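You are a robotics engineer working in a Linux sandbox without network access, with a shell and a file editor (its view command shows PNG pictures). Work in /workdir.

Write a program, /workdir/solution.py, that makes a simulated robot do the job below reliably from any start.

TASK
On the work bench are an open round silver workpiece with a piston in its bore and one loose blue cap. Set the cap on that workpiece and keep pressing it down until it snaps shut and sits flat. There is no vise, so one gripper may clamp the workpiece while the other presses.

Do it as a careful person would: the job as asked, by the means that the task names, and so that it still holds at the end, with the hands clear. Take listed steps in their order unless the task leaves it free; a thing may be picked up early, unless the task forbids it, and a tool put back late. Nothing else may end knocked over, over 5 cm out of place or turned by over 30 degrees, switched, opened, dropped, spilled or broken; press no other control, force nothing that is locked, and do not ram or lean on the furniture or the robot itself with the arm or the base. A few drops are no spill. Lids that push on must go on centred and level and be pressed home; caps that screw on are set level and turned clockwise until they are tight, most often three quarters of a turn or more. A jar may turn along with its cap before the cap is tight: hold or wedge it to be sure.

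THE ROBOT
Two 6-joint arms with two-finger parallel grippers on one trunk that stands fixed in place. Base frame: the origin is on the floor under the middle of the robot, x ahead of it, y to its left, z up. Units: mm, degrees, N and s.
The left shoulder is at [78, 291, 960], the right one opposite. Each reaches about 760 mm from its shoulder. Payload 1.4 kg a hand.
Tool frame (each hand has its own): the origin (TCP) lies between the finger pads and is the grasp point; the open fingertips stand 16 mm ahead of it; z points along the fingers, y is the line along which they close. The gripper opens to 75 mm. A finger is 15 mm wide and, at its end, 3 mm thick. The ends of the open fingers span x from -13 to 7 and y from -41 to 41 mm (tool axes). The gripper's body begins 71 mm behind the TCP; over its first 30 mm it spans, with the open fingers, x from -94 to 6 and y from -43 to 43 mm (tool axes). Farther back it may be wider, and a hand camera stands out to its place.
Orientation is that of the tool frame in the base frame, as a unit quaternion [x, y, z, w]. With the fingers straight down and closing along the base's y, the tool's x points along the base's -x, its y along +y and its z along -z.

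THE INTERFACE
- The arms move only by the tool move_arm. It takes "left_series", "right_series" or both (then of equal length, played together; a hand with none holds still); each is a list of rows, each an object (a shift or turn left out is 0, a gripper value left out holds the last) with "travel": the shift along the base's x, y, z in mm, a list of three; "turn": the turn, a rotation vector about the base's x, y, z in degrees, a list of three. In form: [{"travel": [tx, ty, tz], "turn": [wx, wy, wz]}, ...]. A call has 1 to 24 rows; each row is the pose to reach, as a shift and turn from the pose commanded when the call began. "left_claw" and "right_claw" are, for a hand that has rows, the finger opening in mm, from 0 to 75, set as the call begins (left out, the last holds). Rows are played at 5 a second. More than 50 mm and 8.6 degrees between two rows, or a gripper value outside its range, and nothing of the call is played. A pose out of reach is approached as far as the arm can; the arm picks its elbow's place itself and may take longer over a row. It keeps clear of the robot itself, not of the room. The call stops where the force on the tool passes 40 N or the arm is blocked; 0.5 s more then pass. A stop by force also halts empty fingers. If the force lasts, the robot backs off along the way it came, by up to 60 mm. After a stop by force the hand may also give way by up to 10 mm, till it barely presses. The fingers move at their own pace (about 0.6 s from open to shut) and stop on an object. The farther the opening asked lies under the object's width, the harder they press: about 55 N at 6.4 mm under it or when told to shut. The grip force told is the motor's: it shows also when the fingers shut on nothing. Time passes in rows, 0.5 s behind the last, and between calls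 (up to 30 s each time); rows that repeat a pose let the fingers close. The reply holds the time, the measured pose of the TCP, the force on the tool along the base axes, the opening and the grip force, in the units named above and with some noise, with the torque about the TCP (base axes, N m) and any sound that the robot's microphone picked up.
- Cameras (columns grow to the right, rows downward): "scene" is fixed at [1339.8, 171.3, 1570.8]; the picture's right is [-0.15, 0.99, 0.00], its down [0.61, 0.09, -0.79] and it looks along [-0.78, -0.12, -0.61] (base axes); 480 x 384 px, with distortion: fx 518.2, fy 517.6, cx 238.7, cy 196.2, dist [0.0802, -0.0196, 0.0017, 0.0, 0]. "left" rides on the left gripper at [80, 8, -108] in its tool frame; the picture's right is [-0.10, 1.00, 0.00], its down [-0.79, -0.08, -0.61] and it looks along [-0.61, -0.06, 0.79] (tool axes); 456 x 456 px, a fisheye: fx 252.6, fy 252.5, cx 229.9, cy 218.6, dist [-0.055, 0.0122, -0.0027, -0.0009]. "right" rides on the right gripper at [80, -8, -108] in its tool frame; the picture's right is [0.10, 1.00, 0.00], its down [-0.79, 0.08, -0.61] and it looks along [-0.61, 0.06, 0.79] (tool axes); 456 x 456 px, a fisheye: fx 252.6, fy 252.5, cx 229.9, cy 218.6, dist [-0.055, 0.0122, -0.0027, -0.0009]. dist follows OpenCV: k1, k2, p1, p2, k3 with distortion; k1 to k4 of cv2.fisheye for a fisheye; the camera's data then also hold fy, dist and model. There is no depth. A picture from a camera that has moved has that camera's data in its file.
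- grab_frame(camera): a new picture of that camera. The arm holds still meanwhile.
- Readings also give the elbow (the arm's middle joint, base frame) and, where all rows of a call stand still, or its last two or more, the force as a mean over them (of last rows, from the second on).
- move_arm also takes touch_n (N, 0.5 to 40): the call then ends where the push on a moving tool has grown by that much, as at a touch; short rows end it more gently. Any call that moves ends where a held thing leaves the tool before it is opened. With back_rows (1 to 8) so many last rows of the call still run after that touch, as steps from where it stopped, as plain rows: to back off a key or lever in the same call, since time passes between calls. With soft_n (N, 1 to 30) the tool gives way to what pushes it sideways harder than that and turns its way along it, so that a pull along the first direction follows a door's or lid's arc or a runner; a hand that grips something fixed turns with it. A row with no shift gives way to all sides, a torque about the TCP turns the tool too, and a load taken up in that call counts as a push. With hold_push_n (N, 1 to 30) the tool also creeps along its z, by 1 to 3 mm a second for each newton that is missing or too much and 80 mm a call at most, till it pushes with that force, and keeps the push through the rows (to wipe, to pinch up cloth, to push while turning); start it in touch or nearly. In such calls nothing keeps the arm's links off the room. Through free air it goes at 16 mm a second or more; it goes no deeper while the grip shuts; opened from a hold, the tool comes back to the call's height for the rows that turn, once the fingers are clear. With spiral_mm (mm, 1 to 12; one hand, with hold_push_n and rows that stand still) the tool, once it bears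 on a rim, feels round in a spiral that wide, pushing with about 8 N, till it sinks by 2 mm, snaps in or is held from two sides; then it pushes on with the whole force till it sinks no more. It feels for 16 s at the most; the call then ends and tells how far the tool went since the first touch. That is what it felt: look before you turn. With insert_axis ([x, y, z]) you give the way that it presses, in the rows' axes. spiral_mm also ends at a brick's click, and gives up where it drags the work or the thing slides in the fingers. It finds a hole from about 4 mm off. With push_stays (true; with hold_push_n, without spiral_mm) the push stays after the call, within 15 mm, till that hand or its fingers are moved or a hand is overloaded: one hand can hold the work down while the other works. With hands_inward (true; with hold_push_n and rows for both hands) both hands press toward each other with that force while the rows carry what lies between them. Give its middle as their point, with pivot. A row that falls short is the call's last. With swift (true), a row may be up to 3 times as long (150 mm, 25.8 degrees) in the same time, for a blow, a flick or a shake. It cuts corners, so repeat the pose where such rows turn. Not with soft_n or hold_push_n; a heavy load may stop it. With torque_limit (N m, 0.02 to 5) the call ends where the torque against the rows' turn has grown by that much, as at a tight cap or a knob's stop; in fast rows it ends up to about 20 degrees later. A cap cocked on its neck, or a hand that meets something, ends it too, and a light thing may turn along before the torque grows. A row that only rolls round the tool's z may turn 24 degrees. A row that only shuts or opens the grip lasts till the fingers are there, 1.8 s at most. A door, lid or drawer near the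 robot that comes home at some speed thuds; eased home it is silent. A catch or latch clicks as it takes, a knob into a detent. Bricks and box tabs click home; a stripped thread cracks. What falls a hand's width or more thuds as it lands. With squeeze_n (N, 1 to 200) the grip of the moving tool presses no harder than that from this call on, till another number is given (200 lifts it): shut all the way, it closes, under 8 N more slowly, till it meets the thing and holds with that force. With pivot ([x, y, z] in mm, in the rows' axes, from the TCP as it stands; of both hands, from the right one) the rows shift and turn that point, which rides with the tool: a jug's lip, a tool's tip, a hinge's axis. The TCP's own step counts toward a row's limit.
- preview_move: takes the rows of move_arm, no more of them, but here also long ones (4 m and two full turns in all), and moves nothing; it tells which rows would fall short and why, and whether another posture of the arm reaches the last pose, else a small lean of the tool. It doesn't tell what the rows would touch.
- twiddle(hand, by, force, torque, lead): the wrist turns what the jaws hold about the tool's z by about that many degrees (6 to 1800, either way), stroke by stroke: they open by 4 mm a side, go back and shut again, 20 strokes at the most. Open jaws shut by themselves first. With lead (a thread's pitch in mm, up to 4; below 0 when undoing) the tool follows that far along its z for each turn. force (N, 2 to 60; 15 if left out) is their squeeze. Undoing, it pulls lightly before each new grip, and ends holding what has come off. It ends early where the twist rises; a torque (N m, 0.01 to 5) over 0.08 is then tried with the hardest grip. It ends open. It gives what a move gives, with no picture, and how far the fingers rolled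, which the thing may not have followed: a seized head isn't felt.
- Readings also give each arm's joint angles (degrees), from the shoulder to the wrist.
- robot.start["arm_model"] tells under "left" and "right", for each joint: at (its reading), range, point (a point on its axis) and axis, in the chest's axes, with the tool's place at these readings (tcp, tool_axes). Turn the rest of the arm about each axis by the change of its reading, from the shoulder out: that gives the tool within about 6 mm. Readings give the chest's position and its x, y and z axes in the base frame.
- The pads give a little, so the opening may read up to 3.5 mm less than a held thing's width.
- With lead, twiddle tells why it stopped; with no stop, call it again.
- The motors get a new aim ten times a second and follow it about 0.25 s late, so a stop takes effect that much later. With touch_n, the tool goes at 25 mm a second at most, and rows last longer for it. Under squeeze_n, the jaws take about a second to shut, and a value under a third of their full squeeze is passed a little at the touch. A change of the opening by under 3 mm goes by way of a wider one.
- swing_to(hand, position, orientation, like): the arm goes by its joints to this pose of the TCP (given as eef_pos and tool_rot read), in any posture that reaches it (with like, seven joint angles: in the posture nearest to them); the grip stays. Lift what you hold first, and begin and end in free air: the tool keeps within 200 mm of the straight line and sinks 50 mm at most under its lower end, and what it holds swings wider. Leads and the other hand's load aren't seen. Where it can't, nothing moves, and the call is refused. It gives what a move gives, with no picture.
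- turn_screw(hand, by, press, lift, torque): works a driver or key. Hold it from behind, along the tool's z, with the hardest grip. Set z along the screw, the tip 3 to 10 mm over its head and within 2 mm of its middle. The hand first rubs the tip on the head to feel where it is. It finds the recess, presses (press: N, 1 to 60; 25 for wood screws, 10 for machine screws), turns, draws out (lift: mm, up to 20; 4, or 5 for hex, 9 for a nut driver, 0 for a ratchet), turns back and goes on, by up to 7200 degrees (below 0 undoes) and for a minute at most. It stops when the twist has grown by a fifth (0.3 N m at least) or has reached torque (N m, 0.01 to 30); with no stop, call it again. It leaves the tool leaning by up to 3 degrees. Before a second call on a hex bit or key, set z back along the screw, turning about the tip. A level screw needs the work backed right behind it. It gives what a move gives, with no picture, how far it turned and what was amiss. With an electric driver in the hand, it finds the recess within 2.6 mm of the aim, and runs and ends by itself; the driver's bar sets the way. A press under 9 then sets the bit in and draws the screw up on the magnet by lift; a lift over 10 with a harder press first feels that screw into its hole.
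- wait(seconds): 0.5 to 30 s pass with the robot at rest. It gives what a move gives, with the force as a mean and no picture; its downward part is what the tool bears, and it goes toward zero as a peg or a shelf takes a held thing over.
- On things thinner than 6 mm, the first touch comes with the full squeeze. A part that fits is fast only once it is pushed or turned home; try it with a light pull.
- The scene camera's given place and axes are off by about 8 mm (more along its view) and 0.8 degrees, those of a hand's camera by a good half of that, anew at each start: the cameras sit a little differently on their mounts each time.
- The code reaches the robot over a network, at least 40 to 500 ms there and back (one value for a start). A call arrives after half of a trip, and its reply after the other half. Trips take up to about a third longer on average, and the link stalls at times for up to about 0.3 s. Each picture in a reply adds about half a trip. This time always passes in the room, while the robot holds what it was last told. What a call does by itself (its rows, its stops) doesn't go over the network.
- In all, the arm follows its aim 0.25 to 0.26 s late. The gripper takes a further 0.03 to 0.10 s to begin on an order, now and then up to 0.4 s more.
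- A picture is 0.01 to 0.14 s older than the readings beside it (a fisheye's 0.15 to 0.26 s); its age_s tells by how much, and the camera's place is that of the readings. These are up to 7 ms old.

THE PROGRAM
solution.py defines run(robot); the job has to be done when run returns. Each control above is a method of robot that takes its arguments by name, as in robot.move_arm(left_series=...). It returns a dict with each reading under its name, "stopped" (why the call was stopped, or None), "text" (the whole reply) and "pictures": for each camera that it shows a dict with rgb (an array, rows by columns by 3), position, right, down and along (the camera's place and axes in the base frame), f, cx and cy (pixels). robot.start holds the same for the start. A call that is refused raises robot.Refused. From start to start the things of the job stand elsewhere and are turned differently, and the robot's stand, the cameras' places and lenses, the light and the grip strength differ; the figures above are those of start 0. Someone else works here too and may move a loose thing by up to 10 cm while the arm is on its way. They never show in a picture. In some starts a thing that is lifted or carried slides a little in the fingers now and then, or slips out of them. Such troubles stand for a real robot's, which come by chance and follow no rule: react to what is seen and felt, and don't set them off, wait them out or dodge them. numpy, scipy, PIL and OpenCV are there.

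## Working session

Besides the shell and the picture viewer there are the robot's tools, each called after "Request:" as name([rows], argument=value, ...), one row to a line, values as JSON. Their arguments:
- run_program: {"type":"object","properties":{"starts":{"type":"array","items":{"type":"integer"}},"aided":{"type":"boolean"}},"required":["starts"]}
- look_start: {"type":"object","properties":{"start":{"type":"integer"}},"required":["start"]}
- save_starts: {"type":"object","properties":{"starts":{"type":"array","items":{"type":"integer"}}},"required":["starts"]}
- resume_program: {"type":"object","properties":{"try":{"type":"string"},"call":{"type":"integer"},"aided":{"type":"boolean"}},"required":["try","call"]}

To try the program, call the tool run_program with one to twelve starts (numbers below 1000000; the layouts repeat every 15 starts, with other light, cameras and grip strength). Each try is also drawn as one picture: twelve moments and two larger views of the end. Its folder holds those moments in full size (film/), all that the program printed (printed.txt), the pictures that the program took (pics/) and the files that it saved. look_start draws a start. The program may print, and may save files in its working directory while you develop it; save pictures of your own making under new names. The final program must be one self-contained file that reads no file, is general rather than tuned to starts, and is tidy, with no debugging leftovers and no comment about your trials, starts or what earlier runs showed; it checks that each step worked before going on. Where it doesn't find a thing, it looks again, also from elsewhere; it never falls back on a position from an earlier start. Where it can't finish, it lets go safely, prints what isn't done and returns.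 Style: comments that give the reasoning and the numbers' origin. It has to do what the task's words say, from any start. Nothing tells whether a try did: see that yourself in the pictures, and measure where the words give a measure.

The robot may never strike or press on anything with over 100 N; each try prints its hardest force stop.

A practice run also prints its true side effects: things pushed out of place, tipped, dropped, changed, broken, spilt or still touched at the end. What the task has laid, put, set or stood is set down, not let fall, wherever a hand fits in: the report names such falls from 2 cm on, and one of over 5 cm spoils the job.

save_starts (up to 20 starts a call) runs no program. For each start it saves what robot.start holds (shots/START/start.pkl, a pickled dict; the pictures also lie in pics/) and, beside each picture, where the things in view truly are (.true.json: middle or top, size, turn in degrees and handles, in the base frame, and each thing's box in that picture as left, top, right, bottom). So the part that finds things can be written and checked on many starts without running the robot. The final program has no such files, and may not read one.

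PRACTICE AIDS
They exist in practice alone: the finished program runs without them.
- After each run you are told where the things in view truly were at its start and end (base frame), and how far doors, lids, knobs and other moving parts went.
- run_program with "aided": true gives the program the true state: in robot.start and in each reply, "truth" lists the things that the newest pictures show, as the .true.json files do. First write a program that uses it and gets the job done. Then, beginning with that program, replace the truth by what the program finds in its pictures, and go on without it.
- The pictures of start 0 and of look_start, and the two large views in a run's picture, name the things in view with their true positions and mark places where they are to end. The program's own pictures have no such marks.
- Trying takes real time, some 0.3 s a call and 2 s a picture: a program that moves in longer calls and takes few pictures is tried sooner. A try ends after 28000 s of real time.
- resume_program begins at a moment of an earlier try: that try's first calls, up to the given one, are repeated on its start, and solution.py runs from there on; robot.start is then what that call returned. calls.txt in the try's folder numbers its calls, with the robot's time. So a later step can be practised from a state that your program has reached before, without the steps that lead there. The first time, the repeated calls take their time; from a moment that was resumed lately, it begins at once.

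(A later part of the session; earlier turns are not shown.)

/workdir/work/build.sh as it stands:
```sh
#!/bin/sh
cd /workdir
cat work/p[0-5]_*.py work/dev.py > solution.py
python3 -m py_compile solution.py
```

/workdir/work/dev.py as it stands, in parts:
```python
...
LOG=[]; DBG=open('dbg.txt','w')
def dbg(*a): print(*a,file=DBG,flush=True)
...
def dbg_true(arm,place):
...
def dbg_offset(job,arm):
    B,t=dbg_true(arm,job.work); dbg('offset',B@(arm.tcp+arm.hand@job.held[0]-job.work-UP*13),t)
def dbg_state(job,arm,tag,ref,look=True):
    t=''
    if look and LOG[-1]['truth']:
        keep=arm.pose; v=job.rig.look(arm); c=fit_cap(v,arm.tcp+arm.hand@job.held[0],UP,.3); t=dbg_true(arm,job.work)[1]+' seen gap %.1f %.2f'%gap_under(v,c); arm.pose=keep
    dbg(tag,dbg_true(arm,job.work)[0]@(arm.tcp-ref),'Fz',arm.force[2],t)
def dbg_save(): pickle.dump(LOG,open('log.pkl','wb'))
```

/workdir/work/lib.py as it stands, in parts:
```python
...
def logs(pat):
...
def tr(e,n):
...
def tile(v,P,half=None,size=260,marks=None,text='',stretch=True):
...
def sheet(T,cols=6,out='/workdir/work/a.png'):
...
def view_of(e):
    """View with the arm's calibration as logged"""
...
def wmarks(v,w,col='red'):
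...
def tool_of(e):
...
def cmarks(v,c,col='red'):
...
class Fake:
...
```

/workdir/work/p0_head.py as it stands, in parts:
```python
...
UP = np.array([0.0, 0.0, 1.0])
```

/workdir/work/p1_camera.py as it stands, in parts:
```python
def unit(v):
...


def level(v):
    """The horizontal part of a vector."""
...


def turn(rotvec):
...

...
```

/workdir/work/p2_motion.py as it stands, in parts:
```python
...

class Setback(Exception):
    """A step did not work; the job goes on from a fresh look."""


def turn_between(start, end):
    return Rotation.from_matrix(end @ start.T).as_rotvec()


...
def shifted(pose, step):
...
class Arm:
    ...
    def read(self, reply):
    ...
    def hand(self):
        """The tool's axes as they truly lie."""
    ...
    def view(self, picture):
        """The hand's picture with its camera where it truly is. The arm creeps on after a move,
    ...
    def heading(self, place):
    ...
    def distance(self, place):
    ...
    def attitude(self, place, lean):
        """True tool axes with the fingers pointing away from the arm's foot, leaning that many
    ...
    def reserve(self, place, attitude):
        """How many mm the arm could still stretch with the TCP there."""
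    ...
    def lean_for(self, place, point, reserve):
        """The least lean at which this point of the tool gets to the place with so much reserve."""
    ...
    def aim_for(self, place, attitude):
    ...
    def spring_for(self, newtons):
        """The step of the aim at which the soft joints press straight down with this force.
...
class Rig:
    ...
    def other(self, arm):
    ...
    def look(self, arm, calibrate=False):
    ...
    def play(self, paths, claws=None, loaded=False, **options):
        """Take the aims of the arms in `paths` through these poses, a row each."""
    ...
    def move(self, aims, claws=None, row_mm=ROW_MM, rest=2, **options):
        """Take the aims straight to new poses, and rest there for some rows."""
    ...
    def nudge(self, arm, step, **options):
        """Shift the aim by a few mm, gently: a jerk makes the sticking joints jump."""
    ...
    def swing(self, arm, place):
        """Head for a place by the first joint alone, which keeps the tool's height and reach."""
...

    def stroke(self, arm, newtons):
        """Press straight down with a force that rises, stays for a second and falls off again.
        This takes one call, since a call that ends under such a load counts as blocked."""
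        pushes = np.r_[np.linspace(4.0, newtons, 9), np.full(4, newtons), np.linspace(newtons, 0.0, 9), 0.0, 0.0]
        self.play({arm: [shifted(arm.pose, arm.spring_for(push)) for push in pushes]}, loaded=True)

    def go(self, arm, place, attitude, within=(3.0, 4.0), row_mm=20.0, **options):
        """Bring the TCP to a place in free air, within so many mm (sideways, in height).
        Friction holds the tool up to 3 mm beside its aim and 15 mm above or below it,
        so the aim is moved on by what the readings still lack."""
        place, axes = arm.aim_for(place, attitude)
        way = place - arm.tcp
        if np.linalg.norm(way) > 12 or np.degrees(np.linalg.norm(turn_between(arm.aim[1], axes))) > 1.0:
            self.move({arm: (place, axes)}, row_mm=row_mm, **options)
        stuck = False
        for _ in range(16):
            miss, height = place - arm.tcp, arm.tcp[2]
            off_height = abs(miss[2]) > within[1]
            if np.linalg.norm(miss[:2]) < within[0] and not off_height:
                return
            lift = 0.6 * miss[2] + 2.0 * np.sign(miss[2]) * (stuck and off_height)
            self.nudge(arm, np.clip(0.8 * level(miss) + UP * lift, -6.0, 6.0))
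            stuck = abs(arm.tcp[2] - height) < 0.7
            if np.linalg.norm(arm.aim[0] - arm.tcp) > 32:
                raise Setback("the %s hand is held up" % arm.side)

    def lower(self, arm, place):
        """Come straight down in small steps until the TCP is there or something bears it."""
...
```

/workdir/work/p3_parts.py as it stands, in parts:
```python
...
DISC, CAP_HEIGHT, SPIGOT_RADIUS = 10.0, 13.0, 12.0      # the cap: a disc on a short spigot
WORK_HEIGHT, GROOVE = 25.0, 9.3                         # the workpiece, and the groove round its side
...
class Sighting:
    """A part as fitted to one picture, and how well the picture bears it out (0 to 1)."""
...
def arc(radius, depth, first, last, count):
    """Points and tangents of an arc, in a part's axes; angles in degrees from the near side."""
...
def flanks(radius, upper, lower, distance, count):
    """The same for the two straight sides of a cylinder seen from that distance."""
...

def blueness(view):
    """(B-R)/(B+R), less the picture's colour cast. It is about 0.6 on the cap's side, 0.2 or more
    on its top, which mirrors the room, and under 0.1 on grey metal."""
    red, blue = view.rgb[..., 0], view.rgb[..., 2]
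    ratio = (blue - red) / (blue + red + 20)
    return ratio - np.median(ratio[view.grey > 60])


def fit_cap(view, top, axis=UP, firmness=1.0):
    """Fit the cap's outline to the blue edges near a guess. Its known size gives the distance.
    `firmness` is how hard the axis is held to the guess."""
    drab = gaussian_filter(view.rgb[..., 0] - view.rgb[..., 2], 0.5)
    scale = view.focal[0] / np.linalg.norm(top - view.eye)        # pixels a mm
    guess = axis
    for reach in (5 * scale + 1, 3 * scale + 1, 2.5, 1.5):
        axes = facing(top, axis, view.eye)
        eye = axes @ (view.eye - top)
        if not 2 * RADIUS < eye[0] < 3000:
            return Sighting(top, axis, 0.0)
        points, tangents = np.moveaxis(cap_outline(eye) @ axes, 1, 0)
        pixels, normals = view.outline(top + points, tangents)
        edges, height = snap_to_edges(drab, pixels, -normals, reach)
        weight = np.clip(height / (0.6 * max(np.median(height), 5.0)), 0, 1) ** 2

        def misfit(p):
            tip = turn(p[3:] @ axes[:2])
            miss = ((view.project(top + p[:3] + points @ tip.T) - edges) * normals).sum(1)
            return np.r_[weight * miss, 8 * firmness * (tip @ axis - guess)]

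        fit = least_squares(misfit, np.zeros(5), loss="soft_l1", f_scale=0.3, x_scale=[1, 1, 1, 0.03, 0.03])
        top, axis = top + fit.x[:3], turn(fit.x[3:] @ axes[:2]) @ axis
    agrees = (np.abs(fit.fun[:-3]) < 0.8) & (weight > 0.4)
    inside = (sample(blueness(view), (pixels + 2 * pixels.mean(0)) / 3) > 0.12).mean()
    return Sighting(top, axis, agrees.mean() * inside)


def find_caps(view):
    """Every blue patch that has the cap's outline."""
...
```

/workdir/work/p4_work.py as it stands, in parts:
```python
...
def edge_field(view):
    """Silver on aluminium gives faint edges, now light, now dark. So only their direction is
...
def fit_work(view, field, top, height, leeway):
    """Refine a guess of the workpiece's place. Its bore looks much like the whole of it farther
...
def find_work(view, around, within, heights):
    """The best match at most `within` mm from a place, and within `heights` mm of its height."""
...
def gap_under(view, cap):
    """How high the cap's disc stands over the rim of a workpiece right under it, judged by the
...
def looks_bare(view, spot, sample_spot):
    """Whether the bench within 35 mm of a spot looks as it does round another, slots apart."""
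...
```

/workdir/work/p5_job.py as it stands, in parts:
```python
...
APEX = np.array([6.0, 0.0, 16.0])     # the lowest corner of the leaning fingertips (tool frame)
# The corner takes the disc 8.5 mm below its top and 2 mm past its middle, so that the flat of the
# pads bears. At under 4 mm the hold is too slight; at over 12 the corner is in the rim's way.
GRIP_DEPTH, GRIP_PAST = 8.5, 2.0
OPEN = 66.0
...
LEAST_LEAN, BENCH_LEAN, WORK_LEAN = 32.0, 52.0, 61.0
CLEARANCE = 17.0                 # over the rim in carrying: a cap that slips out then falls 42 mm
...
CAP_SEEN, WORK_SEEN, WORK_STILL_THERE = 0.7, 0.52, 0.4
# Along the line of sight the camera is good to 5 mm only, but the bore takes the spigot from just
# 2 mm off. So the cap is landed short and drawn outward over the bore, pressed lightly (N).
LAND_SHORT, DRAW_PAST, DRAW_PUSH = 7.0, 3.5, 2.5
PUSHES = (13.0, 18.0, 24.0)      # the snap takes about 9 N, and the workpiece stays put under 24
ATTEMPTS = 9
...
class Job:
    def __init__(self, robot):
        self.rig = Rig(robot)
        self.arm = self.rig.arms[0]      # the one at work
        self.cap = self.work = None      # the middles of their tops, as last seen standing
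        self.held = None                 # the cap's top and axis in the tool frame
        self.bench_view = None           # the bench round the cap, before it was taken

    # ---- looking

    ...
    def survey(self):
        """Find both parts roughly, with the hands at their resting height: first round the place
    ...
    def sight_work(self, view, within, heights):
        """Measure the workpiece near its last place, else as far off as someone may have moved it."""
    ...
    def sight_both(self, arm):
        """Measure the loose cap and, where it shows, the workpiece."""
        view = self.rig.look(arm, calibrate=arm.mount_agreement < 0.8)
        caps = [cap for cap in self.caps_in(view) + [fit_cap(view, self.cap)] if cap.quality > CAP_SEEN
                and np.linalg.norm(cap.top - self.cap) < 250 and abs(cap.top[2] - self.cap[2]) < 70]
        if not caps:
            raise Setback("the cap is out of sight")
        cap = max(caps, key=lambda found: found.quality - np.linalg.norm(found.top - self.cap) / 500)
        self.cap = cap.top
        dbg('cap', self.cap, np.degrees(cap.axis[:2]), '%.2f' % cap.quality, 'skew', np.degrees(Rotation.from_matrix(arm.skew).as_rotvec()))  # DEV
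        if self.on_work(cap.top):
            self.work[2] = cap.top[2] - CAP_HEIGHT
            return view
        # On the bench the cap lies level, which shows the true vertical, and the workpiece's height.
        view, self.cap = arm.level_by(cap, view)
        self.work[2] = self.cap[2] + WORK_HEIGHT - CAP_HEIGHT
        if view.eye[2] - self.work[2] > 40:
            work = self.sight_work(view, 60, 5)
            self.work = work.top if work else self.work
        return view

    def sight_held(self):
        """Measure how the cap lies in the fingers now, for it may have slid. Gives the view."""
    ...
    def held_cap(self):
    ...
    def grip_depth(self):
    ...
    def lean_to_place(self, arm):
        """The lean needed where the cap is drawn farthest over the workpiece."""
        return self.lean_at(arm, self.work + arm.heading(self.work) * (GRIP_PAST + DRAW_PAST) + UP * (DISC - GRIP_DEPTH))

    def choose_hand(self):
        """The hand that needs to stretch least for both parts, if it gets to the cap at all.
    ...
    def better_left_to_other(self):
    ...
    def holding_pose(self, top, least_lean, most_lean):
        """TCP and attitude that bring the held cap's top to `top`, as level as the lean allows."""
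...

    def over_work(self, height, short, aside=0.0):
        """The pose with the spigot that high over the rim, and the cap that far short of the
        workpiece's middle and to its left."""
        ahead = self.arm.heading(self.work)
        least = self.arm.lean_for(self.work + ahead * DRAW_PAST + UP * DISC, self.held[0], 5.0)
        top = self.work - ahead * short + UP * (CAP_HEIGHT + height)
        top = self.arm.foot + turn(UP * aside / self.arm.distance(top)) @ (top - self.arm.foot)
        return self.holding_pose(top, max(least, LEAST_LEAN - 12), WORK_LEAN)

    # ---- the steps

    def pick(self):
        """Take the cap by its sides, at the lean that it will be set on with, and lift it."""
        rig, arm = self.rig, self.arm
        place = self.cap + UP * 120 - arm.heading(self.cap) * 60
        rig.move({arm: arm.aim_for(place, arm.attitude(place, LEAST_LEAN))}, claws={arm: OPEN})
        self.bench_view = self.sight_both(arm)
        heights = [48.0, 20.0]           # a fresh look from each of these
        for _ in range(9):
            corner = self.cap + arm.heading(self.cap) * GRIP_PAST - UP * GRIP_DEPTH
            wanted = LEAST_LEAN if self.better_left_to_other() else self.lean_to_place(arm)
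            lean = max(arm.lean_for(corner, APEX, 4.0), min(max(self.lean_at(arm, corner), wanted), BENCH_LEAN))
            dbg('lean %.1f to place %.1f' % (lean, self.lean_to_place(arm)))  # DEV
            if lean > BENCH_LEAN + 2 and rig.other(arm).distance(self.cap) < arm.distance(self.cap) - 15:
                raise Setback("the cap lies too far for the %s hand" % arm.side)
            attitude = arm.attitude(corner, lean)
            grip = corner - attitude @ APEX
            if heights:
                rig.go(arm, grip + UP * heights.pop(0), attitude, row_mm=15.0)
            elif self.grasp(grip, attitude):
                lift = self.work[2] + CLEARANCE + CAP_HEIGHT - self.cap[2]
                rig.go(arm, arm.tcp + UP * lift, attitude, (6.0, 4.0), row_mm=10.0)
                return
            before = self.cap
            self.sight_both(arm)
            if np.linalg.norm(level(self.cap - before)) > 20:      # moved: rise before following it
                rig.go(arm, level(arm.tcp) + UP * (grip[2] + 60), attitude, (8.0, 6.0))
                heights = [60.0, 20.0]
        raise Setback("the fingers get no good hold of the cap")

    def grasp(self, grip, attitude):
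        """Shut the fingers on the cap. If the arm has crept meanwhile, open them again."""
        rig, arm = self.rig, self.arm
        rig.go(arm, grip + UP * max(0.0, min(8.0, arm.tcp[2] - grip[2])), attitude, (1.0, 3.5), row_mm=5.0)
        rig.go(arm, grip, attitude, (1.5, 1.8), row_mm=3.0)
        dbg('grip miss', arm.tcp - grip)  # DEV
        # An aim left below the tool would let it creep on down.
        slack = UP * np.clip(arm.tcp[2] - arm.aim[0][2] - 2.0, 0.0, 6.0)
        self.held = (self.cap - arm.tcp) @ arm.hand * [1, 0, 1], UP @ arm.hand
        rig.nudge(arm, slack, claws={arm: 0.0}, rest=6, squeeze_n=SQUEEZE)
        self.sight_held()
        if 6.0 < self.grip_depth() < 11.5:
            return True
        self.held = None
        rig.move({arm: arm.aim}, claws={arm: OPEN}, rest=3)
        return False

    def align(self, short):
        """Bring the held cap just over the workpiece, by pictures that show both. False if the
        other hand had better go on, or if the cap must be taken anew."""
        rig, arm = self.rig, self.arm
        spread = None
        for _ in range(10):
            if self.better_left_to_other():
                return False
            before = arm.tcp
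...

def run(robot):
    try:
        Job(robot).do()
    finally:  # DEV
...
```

```bash
cd /workdir; grep -A200 'spot' runs/024_start1/dbg.txt | grep -E 'held|lean|landed|preload|drawn|press' | cut -c1-150 | head -40; grep -B3 'pressed' runs/024_start1/dbg.txt | grep '^  t' | cut -c1-140; cd work; cat > t17.py <<'E'
exec(open('/workdir/work/lib.py').read())
T=[]
for n,L in logs(sys.argv[1]):
    for i in [int(a) for a in sys.argv[2].split(',')]:
        e=L[i]; v=view_of(e); tcp,hand=tool_of(e)
        T.append(tile(v,tcp+hand@[2,0,8]-UP*15,size=300,text='%s %d'%(n,i)))
sheet(T,4)
E
python3 t17.py 024_start1 12,15,17,19,28,30,41,43
```

```text
lean 48.0 to place 48.0
lean 48.5 to place 48.5
lean 48.0 to place 48.0
[pic 9] held [-3.5 -0.8  9.7] [0.2 0.3] 0.76 depth 11.3
[pic 10] held [-2.4 -0.4  8.3] [0.1 0.4] 0.87 depth 11.4
[pic 11] held [-1.7 -0.2  6.9] [ 1.3 -0.4] 0.97 depth 11.8
[pic 12] held [-2.  -0.3  7.5] [0.2 0. ] 0.91 depth 11.7
[pic 13] landed [ 3.1 -0.3 -0.2] Fz 1.5 TRUE [-5.4  0.3  1. ] tilt 1 W [700.  78.] seen gap 1.8 2.44
[pic 14] preload [ 2.7  0.2 -1.5] Fz 3.6 TRUE [-5.4  0.3  1. ] tilt 1 W [700.  78.] seen gap 1.7 2.59
[pic 15] drawn [12.7 -0.2 -3.5] Fz 3.3 TRUE [ 0.9  0.3 -1. ] tilt 2 W [704.  77.] seen gap 1.7 2.68
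[pic 16] held [-2.7 -0.4  8.5] [1.6 0.3] 0.77 depth 11.5
[pic 17] pressed 13 False gap 2.1 3.2 [-0.9  0.3  2.4] Fz 0.1 TRUE [ 0.  0. -1.] tilt 0 W [704.  78.] seen gap 2.0 2.96
[pic 18] held [-2.4 -0.3  7.9] [ 0.3 -0.3] 0.86 depth 11.7
[pic 19] pressed 18 False gap 3.2 3.6 [-0.5  0.2  1.1] Fz 0.5 TRUE [0. 0. 0.] tilt 0 W [704.  78.] seen gap 3.2 3.51
[pic 20] held [-2.7 -0.4  8.4] [ 0.2 -0.3] 0.85 depth 11.6
[pic 21] held [ 0.4 -0.6  3.5] [1.4 0. ] 0.79 depth 12.3
[pic 22] held [-1.7 -0.1  7.1] [0.2 0.5] 0.86 depth 11.7
[pic 23] held [0.7 0.7 2.7] [ 1.8 -0.7] 0.77 depth 12.4
[pic 24] held [-2.  -0.1  7.3] [-0.9  0.5] 0.75 depth 11.7
[pic 25] held [-0.2  0.5  4.3] [ 0.8 -0.1] 0.79 depth 12.1
[pic 26] landed [1.6 0.5 0.5] Fz 1.9 TRUE [-3.8 -1.3  1. ] tilt 1 W [701.  79.] seen gap 1.8 2.72
[pic 27] preload [ 2.4  0.1 -0.9] Fz 3.7 TRUE [-2.5 -1.9  1. ] tilt 2 W [701.  79.] seen gap 2.0 2.61
[pic 28] drawn [11.8  0.5 -2.2] Fz 4.7 TRUE [ 0.  0. -1.] tilt 2 W [707.  75.] seen gap 1.7 2.31
[pic 29] held [-2.4 -0.4  7.9] [-1.2  0.6] 0.74 depth 11.7
[pic 30] pressed 13 False gap 3.0 2.3 [-0.1 -0.5  3.1] Fz 0.2 TRUE [0.9 0.3 0. ] tilt 2 W [707.  75.] seen gap 2.9 2.44
[pic 31] held [-2.5 -0.3  8. ] [-1.3  0.9] 0.76 depth 11.6
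[pic 32] held [-2.1 -0.3  7.8] [ 0.9 -0. ] 0.91 depth 11.5
[pic 33] held [-1.8 -0.1  7.2] [0.3 0.6] 0.90 depth 11.5
[pic 34] held [ 3.2  1.5 -1.4] [ 2.5 -1.9] 0.66 depth 12.6
[pic 35] held [-2.1 -0.1  7.4] [-2.3  0.9] 0.82 depth 11.7
  t 229.6 l at [701.2  78.3 828.9] err [-0.1  0.7  1.8] [0.1 0.1 0. ] F [-7.5  2.   0.1] w 38.8 q3 42
  t 232.6 l at [701.6  77.9 829.8] err [0.3 0.3 2.7] [0. 0. 0.] F [-6.8  2.3 -0.5] w 38.2 q3 42
  t 238.3 l at [701.8  78.6 830.5] err [0.2 0.7 0.7] [0. 0. 0.] F [ 3.5 -0.9  0.5] w 38.2 q3 42
  t 350.4 l at [704.3  76.1 830.2] err [ 0.5 -0.2  2.3] [-0.3  0.2  0.1] F [-8.8  2.9  0.2] w 38.2 q3 46
  t 447.3 l at [706.7  75.3 829.6] err [1.7 1.1 2.7] [-0.2 -0.7 -0. ] F [ 2.3 -1.4  0.3] w 38.2 q3 48
  t 450.5 l at [706.6  75.3 829.6] err [1.6 1.1 2.7] [-0.2 -0.7 -0. ] F [ 2.6 -0.4  0.5] w 38.2 q3 48
  t 456.3 l at [706.2  74.6 829.9] err [-0.4 -0.7  0.3] [-0.2 -0.2 -0.2] F [ 3.9 -1.5  0. ] w 38.2 q3 49
```

View /workdir/work/a.png

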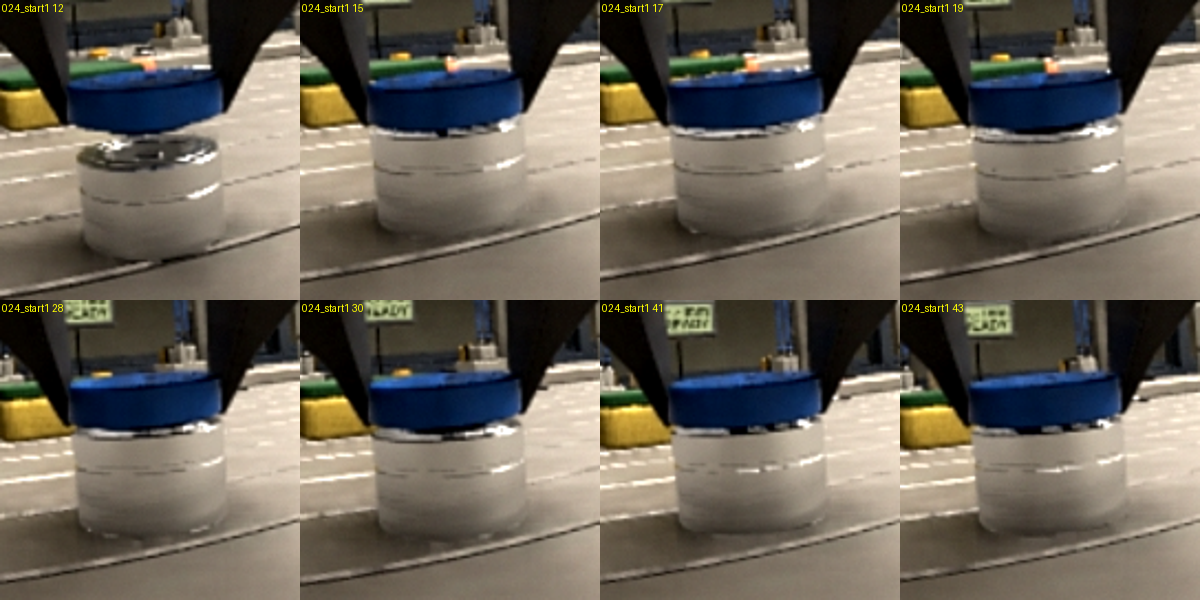

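```bash
cd /workdir/work; python3 - <<'E'
s=open('p3_parts.py').read()
a=s.index('def blueness'); b=s.index('def fit_cap')
s=s[:a]+'''def red_and_blue(view):
    """The two channels, balanced so that grey things, light or dark, have as much of each."""
    red, blue = view.rgb[..., 0], view.rgb[..., 2]
    return red * np.median((blue / (red + 1))[view.grey > 60]), blue


def blueness(view):
    """About 0.6 on the cap's side, 0.2 or more on its top, which mirrors the room, and under 0.1
    on grey metal."""
    red, blue = red_and_blue(view)
    return (blue - red) / (blue + red + 20)


'''+s[b:]
s=s.replace("drab = gaussian_filter(view.rgb[..., 0] - view.rgb[..., 2], 0.5)","drab = gaussian_filter(np.subtract(*red_and_blue(view)), 0.5)")
open('p3_parts.py','w').write(s)
E
cat > t21.py <<'E'
exec(open('/workdir/work/lib.py').read())
T=[]
for n,L in logs('024_start1'):
    H=[]
    for i in (9,10,11,12,20,21,22,23,24,25,32,33,34,35):
        e=L[i]; v=view_of(e); tcp,hand=tool_of(e); c=fit_cap(v,tcp+hand@[-2,0,7.5],UP,.3); H.append(np.r_[(c.top-tcp)@hand,np.degrees(c.axis[:2]),c.quality*10])
        if i in (9,21,23,34):
            T+=[tile(v,c.top-UP*5,half=50,size=380,marks=[cmarks(v,c)]),tile(Fake(v,np.clip(30-np.subtract(*red_and_blue(v)),1,255)),c.top-UP*5,half=50,size=380)]
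    print(np.array(H).T)
sheet(T,4)
E
python3 t21.py
```

```text
[[-3.6 -2.5 -1.2 -1.6 -1.5 -0.8 -1.  -1.2 -1.2 -1.1 -1.7 -1.1 -1.6 -1.2]
 [-1.  -0.4 -0.1 -0.1 -0.  -0.1  0.1  0.   0.   0.  -0.2  0.1 -0.1  0. ]
 [ 9.5  7.8  5.6  5.9  5.7  5.3  5.7  5.8  5.9  5.5  6.5  5.9  6.3  5.8]
 [ 0.8  0.5  2.3  2.   2.1  1.1  1.2  1.5 -0.1  0.5  1.5  0.5  1.2 -1.5]
 [ 0.  -0.7 -0.   0.3 -0.5  0.   0.6 -0.5  0.5  0.5 -0.5  0.4 -0.8  1. ]
 [ 7.3  9.1  8.6  8.4  7.3  9.   8.4  8.   7.4  7.5  8.6  8.   7.7  7.9]]
```

View /workdir/work/a.png

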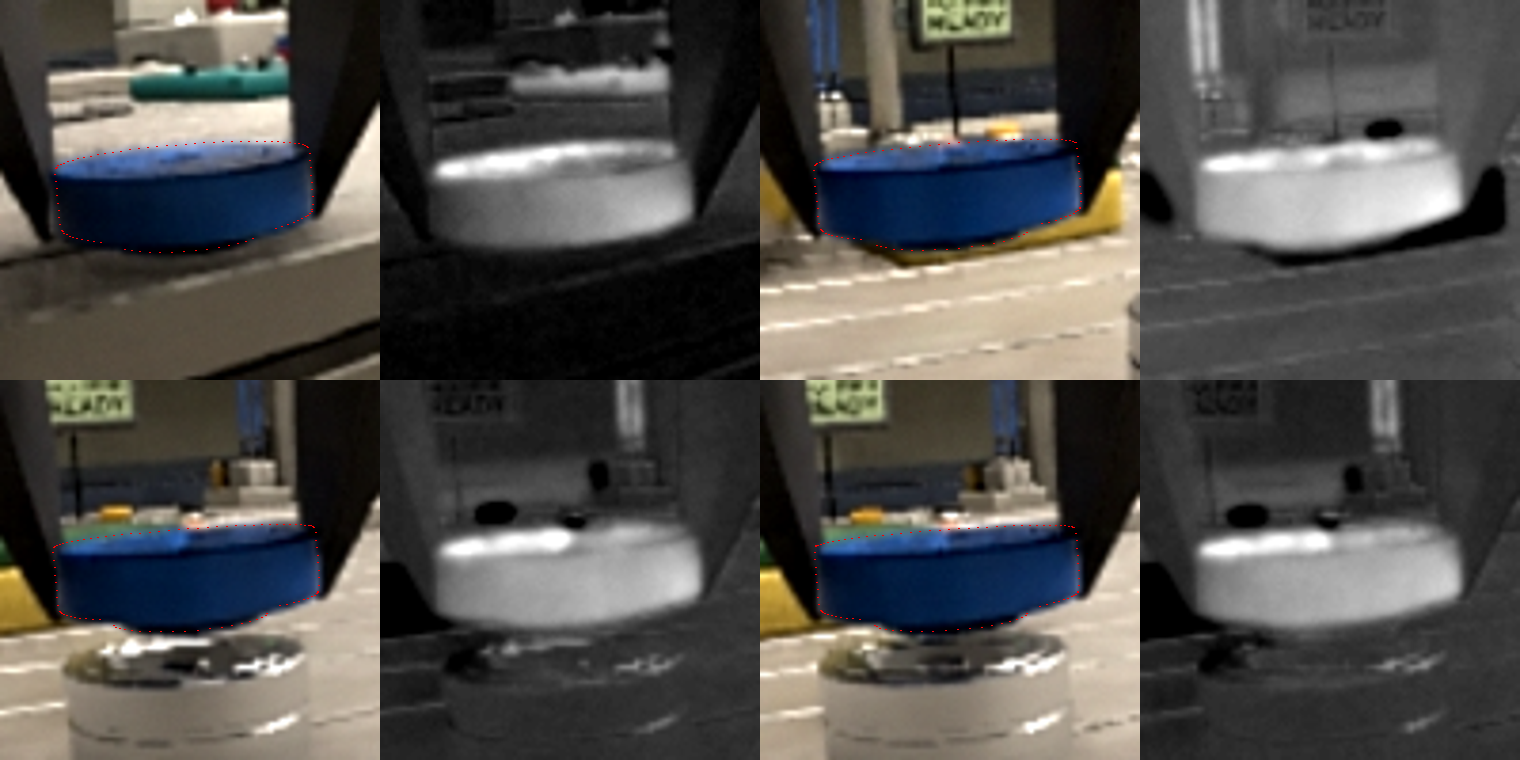

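```bash
cd /workdir/work; cat > t22.py <<'E'
exec(open('/workdir/work/lib.py').read())
# collect held pictures with the workpiece in sight -> held.pkl
D=[]
for n,L in [x for p in sys.argv[1:] for x in logs(p)]:
    for i,e in enumerate(L):
        c,w=tr(e,'cap'),tr(e,'capped workpiece')
        if c is None or w is None or e['name']=='scene' or 'align' not in e['tag']: continue
        if c[2]-w[2]<21 or np.linalg.norm((c-w)[:2])>70: continue
        v=view_of(e); tcp,hand=tool_of(e); f=fit_cap(v,tcp+hand@[1,0,7.5],UP,.3)
        if f.quality<.6: continue
        D.append(dict(run=n,i=i,e=e,cap=(f.top,f.axis),true=f.top+(w+UP*12.5+.4*UP)-(c+UP*6.5+.4*UP)))
pickle.dump(D,open('/workdir/work/held.pkl','wb')); print(len(D))
E
python3 t22.py '02[0-4]*'; cat > t23.py <<'E'
exec(open('/workdir/work/lib.py').read())
def evaluate(fit,show=True):
    D=pickle.load(open('/workdir/work/held.pkl','rb')); R={}
    for d in D:
        v=view_of(d['e']); w=fit(v,d['true']); ray=unit(d['true']-v.eye); side=unit(np.cross(UP,ray))
        err=w.top-d['true']; R.setdefault(d['run'],[]).append((err@ray,err@side,err@np.cross(ray,side),w.quality))
    A=np.array(sum(R.values(),[]))
    if show:
        for n,r in R.items(): r=np.array(r); print(n,'range',r[:,0],'side',r[:,1].mean().round(1),'q',(r[:,3]*100).astype(int))
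    print('mean',A.mean(0).round(2),'sd',A.std(0).round(2),'max',np.abs(A[:,0]).max().round(1))
if __name__=='__main__': evaluate(lambda v,t: find_work(v,t,14,5))
E
time python3 t23.py
```

```text
55
020_start3 range [4.4 4.2 0.1] side 0.4 q [56 63 72]
020_start7 range [ 2.6 -1.7 -1. ] side 0.2 q [59 67 52]
021_start0 range [ 0.3 -0.3 -0.8] side -0.2 q [69 73 63]
021_start2 range [ 4.6 -0.7 -1.6] side 0.4 q [59 79 63]
021_start5 range [ 2.7  2.1 -1.6] side 0.6 q [70 63 51]
021_start7 range [-2.6 -2.6 -2.8] side 0.3 q [72 59 59]
022_start3 range [5.6 5.1 0.4] side 0.1 q [65 61 72]
022_start5 range [ 0.   1.6 -0.5] side 0.3 q [67 55 57]
022_start8 range [-2.  -0.5 -1.4] side -0.0 q [64 57 50]
024_start1 range [-2.2  0.7  0.3 -0.1  1.4  1.2 -0.2  1.6  7.6  1.1 -0.3  1.2  0.3] side 0.7 q [55 73 72 72 65 33 45 46 19 58 57 54 74]
024_start10 range [-1.6  0.1  0.9] side 0.7 q [47 44 54]
024_start13 range [ 1.9  0.1 -2. ] side 0.1 q [51 68 69]
024_start3 range [5.6 3.2 3.2 6.7 4.2 0.1 6.7 4.  0.7] side 0.5 q [69 79 57 37 73 70 77 71 61]
mean [ 1.1  0.4 -0.   0.6] sd [2.6 1.3 0.6 0.1] max 7.6
real	0m15.116s
user	0m14.349s
sys	0m0.948s
```

```bash
cd /workdir/work; cat > t24.py <<'E'
exec(open('/workdir/work/lib.py').read())
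D=pickle.load(open('/workdir/work/held.pkl','rb')); T=[]
for d in [D[k] for k in (0,1,47,15)]:
    v=view_of(d['e']); w=find_work(v,d['true'],14,5); ray=unit(w.top-v.eye)
    t=Sighting(v.eye+ray*np.linalg.norm(d['true']-v.eye),w.axis,0)
    T+=[tile(v,w.top-UP*10,half=45,size=380,text=d['run']),tile(v,w.top-UP*10,half=45,size=380,marks=[wmarks(v,w),wmarks(v,t,'lime')])]
sheet(T,4)
E
python3 t24.py
```

```text
(no output)
```

View /workdir/work/a.png

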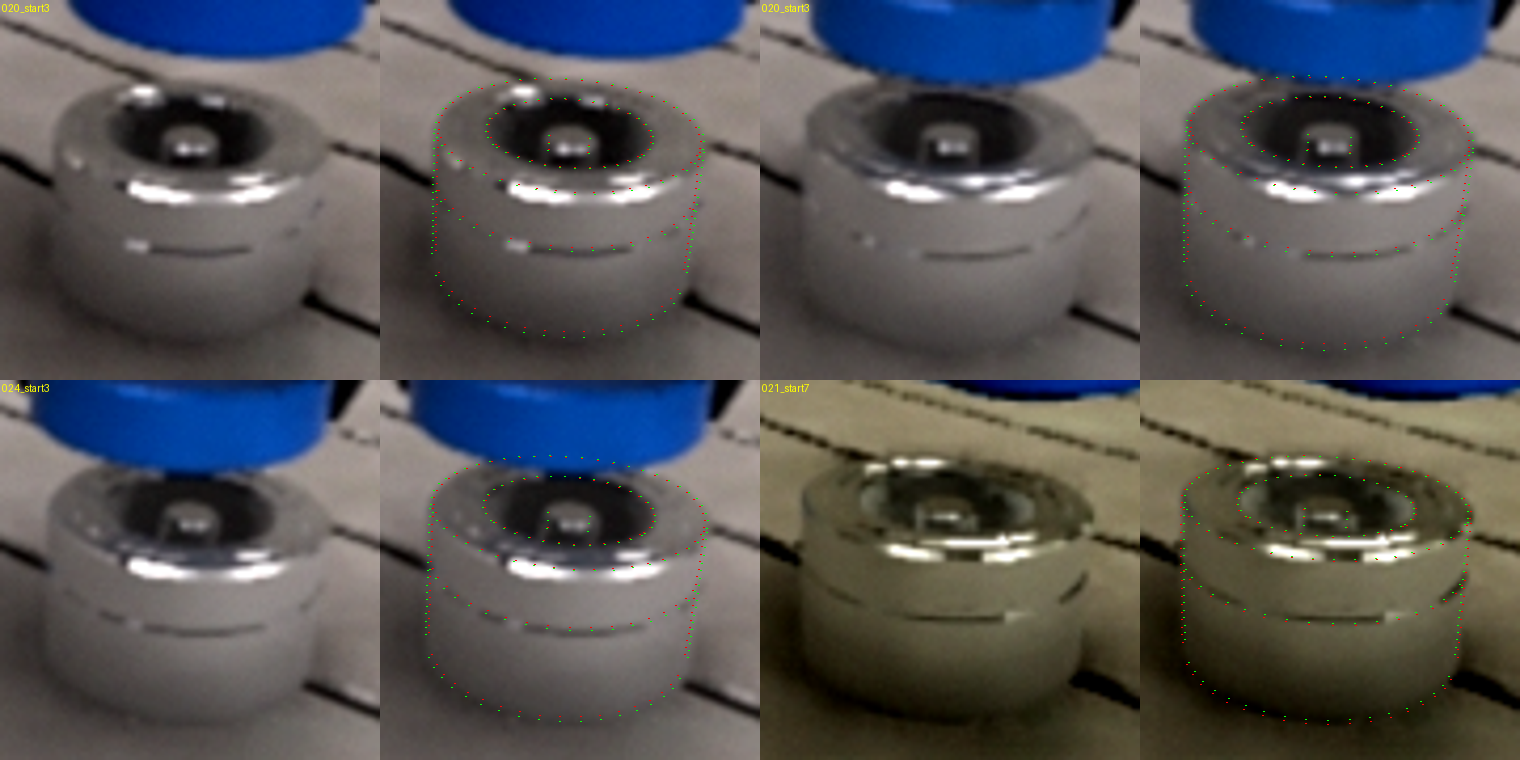

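```bash
cd /workdir/work; cat > t25.py <<'E'
__name__='x'
exec(open('/workdir/work/t23.py').read())
G=dict(rim=arc(19.9,.3,0,360,48),near=arc(13.1,0,-55,55,12),far=arc(12.4,.7,55,305,24),back=arc(12.4,.7,125,235,12),groove=arc(20,9.3,-75,75,18),foot=arc(19.8,24.6,-75,75,18),fl=flanks(20,1.5,23,150,18),pin=flanks(3,1.5,4,150,3))
ALL=WORK_EDGES; cache={}
def fit(names):
    def f(v,t):
        global WORK_EDGES
        k=tuple(t)
        if k not in cache: WORK_EDGES=ALL; cache[k]=find_work(v,t,14,5)
        WORK_EDGES=np.concatenate([G[n] for n in names.split()])
        return fit_work(v,edge_field(v),cache[k].top,t[2],5)
    return f
for names in ('rim near groove foot fl pin','rim near back groove foot fl pin','rim groove foot fl','rim groove fl','rim groove foot fl fl near pin','rim groove groove foot foot fl near'):
    print(names); evaluate(fit(names),names.endswith('foot fl'))
E
time python3 t25.py
```

```text
rim near groove foot fl pin
mean [ 1.3  0.4 -0.1  0.7] sd [2.7 1.1 0.6 0.1] max 9.9
rim near back groove foot fl pin
mean [ 1.   0.4 -0.1  0.7] sd [2.6 1.4 0.6 0.1] max 8.0
rim groove foot fl
020_start3 range [ 4.4  4.5 -0.4] side 0.4 q [75 75 74]
020_start7 range [ 2.7  0.3 -1.9] side 0.2 q [73 63 56]
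021_start0 range [ 1.2 -0.1 -1.1] side -0.1 q [77 77 74]
021_start2 range [ 3.5 -1.  -0.6] side 0.4 q [83 84 77]
021_start5 range [ 2.2  1.5 -1.3] side 0.5 q [75 73 71]
021_start7 range [-1.8 -1.  -2.6] side 0.2 q [77 70 73]
022_start3 range [4.  3.8 2.1] side 0.2 q [74 71 69]
022_start5 range [ 0.1  1.6 -0.3] side 0.2 q [77 75 74]
022_start8 range [-0.8 -1.9 -0.9] side -0.2 q [49 60 65]
024_start1 range [-1.4  1.1  1.   1.2  2.   1.4  0.1  1.4  6.5  3.6 -0.1  1.5  1.1] side 0.0 q [78 80 82 81 80 72 73 79 -2 56 68 75 84]
024_start10 range [-1.5 -0.1  0.7] side 0.7 q [67 73 73]
024_start13 range [ 0.5  1.1 -1.5] side 0.2 q [81 79 82]
024_start3 range [5.2 4.2 3.5 6.7 2.7 1.1 6.6 4.4 0. ] side 0.5 q [77 81 74 68 74 67 80 75 78]
mean [ 1.3  0.2 -0.   0.7] sd [2.3 0.5 0.6 0.1] max 6.7
rim groove fl
mean [ 0.7  0.4 -0.2  0.7] sd [2.5 1.6 0.6 0.1] max 6.7
rim groove foot fl fl near pin
mean [ 1.7  0.3 -0.1  0.7] sd [2.7 1.1 0.6 0.1] max 9.9
rim groove groove foot foot fl near
mean [ 1.1  0.4 -0.1  0.7] sd [2.6 1.1 0.7 0.1] max 10.1
real	0m31.525s
user	0m30.847s
sys	0m0.872s
```

```bash
cd /workdir/work; python3 - <<'E'
s=open('t25.py').read()
s=s.replace("G=dict(","G=dict(rimn=arc(19.9,.3,-90,90,24),rimf=arc(19.3,0,90,270,24),rimf2=arc(18.8,0,90,270,24),rimw=arc(19.9,.3,-120,120,30),fl2=flanks(19.7,1.5,23,150,18),")
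a=s.index("for names in")
s=s[:a]+'''for names in ('rimn groove foot fl','rimn rimf groove foot fl','rimn rimf2 groove foot fl','rimw groove foot fl','rimn groove foot fl2','rimn rimf groove foot fl2','rimn groove foot'):
    print(names); evaluate(fit(names),names in ('rimn groove foot fl',))
'''
open('t25.py','w').write(s)
E
python3 t25.py
```

```text
rimn groove foot fl
020_start3 range [4.2 5.2 1. ] side 0.3 q [69 75 70]
020_start7 range [ 2.3 -0.1 -0.4] side 0.2 q [67 56 64]
021_start0 range [ 2.9  0.5 -0.9] side -0.2 q [69 77 55]
021_start2 range [ 5.3 -1.5  1.2] side 0.5 q [82 75 72]
021_start5 range [2.4 1.8 2.6] side 0.5 q [73 73 29]
021_start7 range [-1.8  1.5 -1.6] side 0.2 q [72 65 70]
022_start3 range [3.3 3.2 3.1] side 0.1 q [68 69 53]
022_start5 range [1.8 2.  0.6] side 0.1 q [48 72 74]
022_start8 range [ 0.2 -1.2 -0.5] side -0.1 q [61 53 65]
024_start1 range [-1.7  1.8  1.   1.3  3.   1.4  0.7  2.2  5.4  3.2  0.3  2.   1.7] side -0.1 q [ 74  78  84  83  78  75  75  80 -10  49  73  77  82]
024_start10 range [-1.2  0.4  1.3] side 0.7 q [68 79 77]
024_start13 range [ 0.7 -1.7 -1.1] side 0.1 q [77 75 80]
024_start3 range [5.8 5.4 5.7 2.1 2.3 2.3 6.9 4.9 1.1] side 0.4 q [79 80 69 28 72 60 82 73 79]
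mean [ 1.7  0.2 -0.   0.7] sd [2.2 0.5 0.7 0.2] max 6.9
rimn rimf groove foot fl
mean [ 1.1  0.2 -0.   0.7] sd [2.3 0.5 0.6 0.1] max 6.3
rimn rimf2 groove foot fl
mean [0.9 0.3 0.1 0.7] sd [2.2 0.5 0.7 0.1] max 6.4
rimw groove foot fl
mean [1.6 0.2 0.1 0.7] sd [2.2 0.5 0.7 0.2] max 7.1
rimn groove foot fl2
mean [0.5 0.2 0.1 0.7] sd [2.4 0.5 0.7 0.1] max 5.6
rimn rimf groove foot fl2
mean [-0.1  0.2  0.1  0.7] sd [2.6 0.5 0.6 0.1] max 6.2
rimn groove foot
mean [-0.9  0.4  0.2  0.6] sd [3.7 1.5 0.7 0.2] max 18.3
```

```bash
cd /workdir/work; python3 - <<'E'
s=open('p2_motion.py').read()
s=s.replace('''class Setback(Exception):
    """A step did not work; the job goes on from a fresh look."""
''','''class Setback(Exception):
    """A step did not work; the job goes on from a fresh look."""


class Lost(Setback):
    """A part is not where it was, nor near there."""
''')
a=s.index("    def stroke(self"); b=s.index("    def go(self")
s=s[:a]+'''    def bear(self, arm, newtons):
        """Let the tool bear straight down with a light force, or with none."""
        self.move({arm: shifted(arm.pose, arm.spring_for(newtons))}, row_mm=5.0, loaded=True)

    def stroke(self, arm, newtons):
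        """Press straight down with a force that rises, stays for a second and eases off again.
        This takes one call, since an arm that stays under such a load counts as blocked."""
        pushes = np.r_[np.linspace(4.0, newtons, 9), np.full(4, newtons), np.linspace(newtons, 3.0, 9), 3.0, 3.0]
        self.play({arm: [shifted(arm.pose, arm.spring_for(push)) for push in pushes]}, loaded=True)

'''+s[b:]
open('p2_motion.py','w').write(s)

s=open('p5_job.py').read()
s=s.replace('''# The corner takes the disc 8.5 mm below its top and 2 mm past its middle, so that the flat of the
# pads bears. At under 4 mm the hold is too slight; at over 12 the corner is in the rim's way.
GRIP_DEPTH, GRIP_PAST = 8.5, 2.0''','''# The corner takes the disc 7.3 mm below its top and 2 mm past its middle, so that the flat of the
# pads bears. At under 4 mm the hold is too slight; at over 10 the corner is in the rim's way.
GRIP_DEPTH, GRIP_PAST = 7.3, 2.0''')
a=s.index("# Along the line of sight"); b=s.index("PUSHES =")
s=s[:a]+'''# Along the line of sight the workpiece may seem 3 mm nearer or 7 mm farther than it is, but the bore
# takes the spigot from just 2 mm off. So the cap is landed to one side and drawn across the bore,
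# from and to these mm beyond its middle: outward, and at a second try inward.
SWEEPS = ((-9.0, 3.0), (3.0, -9.0))
'''+s[b:]
s=s.replace("(GRIP_PAST + DRAW_PAST)","(GRIP_PAST + SWEEPS[0][1])").replace('raise Setback("the cap is out of sight")','raise Lost("the cap is out of sight")')
s=s.replace("if 6.0 < self.grip_depth() < 11.5:","if abs(self.grip_depth() - GRIP_DEPTH) < 2.2:")
a=s.index("    def over_work"); b=s.index("    # ---- the steps")
s=s[:a]+'''    def over_work(self, height, beyond, aside=0.0):
        """The pose with the spigot that high over the rim, and the cap that far beyond the
        workpiece's middle and to its left."""
        arm, ahead = self.arm, self.arm.heading(self.work)
        least = arm.lean_for(self.work + ahead * SWEEPS[0][1] + UP * DISC, self.held[0], 5.0)
        top = self.work + ahead * beyond + UP * (CAP_HEIGHT + height)
        top = arm.foot + turn(UP * aside / arm.distance(top)) @ (top - arm.foot)
        return self.holding_pose(top, max(least, LEAST_LEAN - 12), WORK_LEAN)

    def off_work(self):
        """How far the held cap is beyond the workpiece's middle, to its left, and over its rim."""
        ahead = self.arm.heading(self.work)
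        return np.array([ahead, np.cross(UP, ahead), UP]) @ (self.held_cap().top - self.work - UP * CAP_HEIGHT)

    def badly_held(self):
        """Whether the cap has slid too far in the fingers to be set on."""
        upright = (self.over_work(0.0, 0.0)[1] @ self.held[1])[2]
        return not 3.5 < self.grip_depth() < 10.4 or upright < np.cos(np.radians(16))

'''+s[b:]
s=s.replace('''                lift = self.work[2] + CLEARANCE + CAP_HEIGHT - self.cap[2]
                rig.go(arm, arm.tcp + UP * lift, attitude, (6.0, 4.0), row_mm=10.0)
                return
''','''                return self.lift_clear()
''')
a=s.index("    def align(self"); b=s.index("def run(robot)")
s=s[:a]+'''    def lift_clear(self):
        """Bring the held cap straight up to the height at which it is carried."""
        arm = self.arm
        self.rig.go(arm, arm.tcp + UP * (CLEARANCE - self.off_work()[2]), arm.hand, (7.0, 4.0), row_mm=8.0)

    def align(self, beyond):
        """Bring the held cap just over its landing place, by pictures that show both parts.
        False if the other hand had better go on, or if the cap must be taken anew."""
        rig, arm = self.rig, self.arm
        spread = None                    # the covariance of the workpiece's place
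        for _ in range(14):
            if self.better_left_to_other() or self.badly_held():
                return False
            before, aside = arm.tcp, self.off_work()[1]
            if spread is None and np.linalg.norm(self.off_work()[:2]) > 25:
                # On its way the arm may sag by more than the clearance, so it stops beside the
                # workpiece, where that also shows whole, and only then swings over it.
                rig.go(arm, *self.over_work(CLEARANCE, beyond, np.copysign(52.0, aside)), (4.0, 3.0))
            elif spread is not None and abs(aside) > 25:
                rig.swing(arm, self.work)
                rig.go(arm, *self.over_work(CLEARANCE - 4, beyond), (3.0, 4.0), row_mm=5.0)
            elif spread is not None:
                rig.go(arm, *self.over_work(6.0, beyond), (0.7, 2.5), row_mm=3.0)
            view = self.sight_held()
            work = self.sight_work(view, *((40, 12) if spread is None else (14, 5)))
            if work is None:
                raise Lost("the workpiece is out of sight")
            # A picture gives the place to 0.4 mm across its line of sight and 3 mm along it. Earlier
            # ones still count, less by the joints' play and 3 % of the way that the hand has gone.
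            ray = unit(work.top - view.eye)
            noise = 0.4 ** 2 * np.eye(3) + 3.0 ** 2 * np.outer(ray, ray)
            if np.linalg.norm(work.top - self.work) > (30 if spread is None else 14):       # moved
                self.work, spread = work.top, None
                self.lift_clear()
            elif spread is None:
                self.work, spread = work.top, noise
            else:
                spread = spread + (0.7 + 0.03 * np.linalg.norm(arm.tcp - before)) ** 2 * np.eye(3)
                gain = spread @ np.linalg.inv(spread + noise)
                self.work, spread = self.work + gain @ (work.top - self.work), spread - gain @ spread
                dbg_offset(self, arm)  # DEV
                if (np.abs(self.off_work() - [beyond, 0.0, 5.0]) < [2.2, 0.9, 4.5]).all():
                    return True
        raise Setback("the cap does not come to rest over the workpiece")

    def seat(self, first, last):
        """Land the cap and draw it across the bore, until the spigot drops in."""
        rig, arm = self.rig, self.arm
        ahead, way = arm.heading(self.work), np.sign(last - first)
        # About 2 N are left once friction is overcome and the cap has come down, at 8 mm a newton.
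        # Under much more, it would take the workpiece along instead of sliding on it.
        rig.bear(arm, 3.0 + self.off_work()[2] / 8)
        dbg_state(self, arm, 'landed')  # DEV
        for _ in range(18):
            beyond, aside, height = self.off_work()
            if height < -10:
                raise Lost("there is no workpiece under the cap")
            if rig.snapped or way * (beyond - last) > -0.5:
                break
            rig.nudge(arm, 1.5 * way * ahead - 0.4 * aside * np.cross(UP, ahead) - (0.4 + 0.4 * way) * UP, loaded=True)
            dbg_state(self, arm, 'draw', False)  # DEV
            if height < 1.0 and height - self.off_work()[2] > 1.4:        # it drops by 2 mm
                break
        dbg_state(self, arm, 'drawn')  # DEV

    def press(self):
        """Press, harder each time, until the snap was heard and the picture shows no gap."""
        rig, arm = self.rig, self.arm
        for push in PUSHES:
            rig.stroke(arm, push)
            view = self.sight_held()
            cap = self.held_cap()
            gap = gap_under(view, cap)[0]
            dbg_state(self, arm, 'pressed %d %s gap %.1f tilt %.1f' % (push, rig.snapped, gap, np.degrees(np.arccos(cap.axis[2]))))  # DEV
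            if rig.snapped and gap < 0.7:
                return
            # Loose in the bore the cap lies level, 1 mm up. Else it is on the rim: don't force it.
            if not rig.snapped and (cap.axis[2] < np.cos(np.radians(4.5)) or abs(gap - 1.2) > 1.2):
                break
            rig.move({arm: arm.aim}, claws={arm: 0.0}, loaded=True, squeeze_n=200.0)      # so that the fingers don't slide
        if not rig.snapped:
            raise Setback("the cap has missed the bore")

    def let_go(self):
        """Take any push off, open the fingers and rise clear."""
        rig, arm = self.rig, self.arm
        rig.bear(arm, 0.5)
        rig.move({arm: arm.aim}, claws={arm: OPEN}, rest=4)
        if self.held is not None:
            self.cap, self.held = self.held_cap().top, None
        rig.move({arm: arm.aim_for(arm.tcp + UP * 60, arm.hand)}, row_mm=10.0)

    def put_down(self):
        """Set the cap on bare bench near where it lay, in easy reach of the hand that is to go on."""
        rig, arm = self.rig, self.arm
        hands = rig.arms if self.better_left_to_other() else [arm]
        bench = self.work - UP * WORK_HEIGHT
        source = level(self.cap) + UP * bench[2]
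        steps = np.arange(-200.0, 201.0, 10.0)
        spots = [bench + [x, y, 0.0] for x in steps for y in steps if np.hypot(x, y) > 95]
        spots.sort(key=lambda spot: np.linalg.norm(spot - source))
        spot = next((spot for spot in spots if all(hand.reserve(spot, hand.attitude(spot, 42.0)) > 5 for hand in hands)
                     and looks_bare(self.bench_view, spot, source)), source)
        dbg('spot', spot)  # DEV
        self.lift_clear()
        rig.swing(arm, spot)
        top = spot + UP * CAP_HEIGHT
        least = arm.lean_for(top, self.held[0], 4.0)
        rig.go(arm, *self.holding_pose(top + UP * 32.0, least, BENCH_LEAN), (6.0, 9.0))
        rig.lower(arm, self.holding_pose(top - UP * 8.0, least, BENCH_LEAN)[0])
        self.let_go()

    def park(self, arm):
        if np.linalg.norm(arm.tcp - arm.home[0]) > 40:
            self.rig.move({arm: arm.home}, claws={arm: 75.0})

    def recover(self, setback):
        """Get the hand clear after a setback, with the cap if it still has it; seek what is lost."""
        dbg('!! setback', setback)  # DEV
        if self.held is not None:
            self.rig.bear(self.arm, 0.0)
            self.sight_held()
            self.lift_clear()
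            if isinstance(setback, Lost):
                self.put_down()
        else:
            self.let_go()
        if isinstance(setback, Lost):
            self.survey()

    def set_on(self, sweep):
        """One go at the job, from wherever the cap is."""
        if self.held is None:
            self.arm = self.choose_hand()
            self.park(self.rig.other(self.arm))
            self.pick()
        if not self.align(sweep[0]):
            return self.put_down()
        self.landings += 1
        self.seat(*sweep)
        self.press()

    def do(self):
        self.survey()
        setback = None
        for _ in range(ATTEMPTS):
            try:
                if setback:
                    self.recover(setback)
                setback = None
                self.set_on(SWEEPS[self.landings % 2])
            except Setback as trouble:
                setback = trouble
            if self.rig.snapped:
                break
        if self.rig.snapped:
            self.let_go()
            view = self.rig.look(self.arm)
            cap = max(find_caps(view) + [fit_cap(view, self.cap, UP, 0.5)], key=lambda c: c.quality - np.linalg.norm(c.top - self.cap) / 100)
            dbg('final', cap.top, np.degrees(cap.axis[:2]), '%.2f gap %.1f %.2f' % (cap.quality, *gap_under(view, cap)), dbg_true(self.arm, self.cap)[1])  # DEV
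        self.park(self.arm)


'''+s[b:]
s=s.replace("        self.bench_view = None           # the bench round the cap, before it was taken\n","        self.bench_view = None           # the bench round the cap, before it was taken\n        self.landings = 0\n")
open('p5_job.py','w').write(s)
s=open('dev.py').read()
a=s.index("def dbg_state"); b=s.index("def dbg_save")
s=s[:a]+'''def dbg_state(job,arm,tag,look=True):
    t=''
    if look and LOG[-1]['truth']:
        if not tag.startswith('pressed'): keep=arm.pose; job.rig.look(arm); arm.pose=keep
        t=dbg_true(arm,job.work)[1]
    dbg(tag,job.off_work(),'Fz',arm.force[2],t)
'''+s[b:]
open('dev.py','w').write(s)
E
sh build.sh
```

```text
(no output)
```

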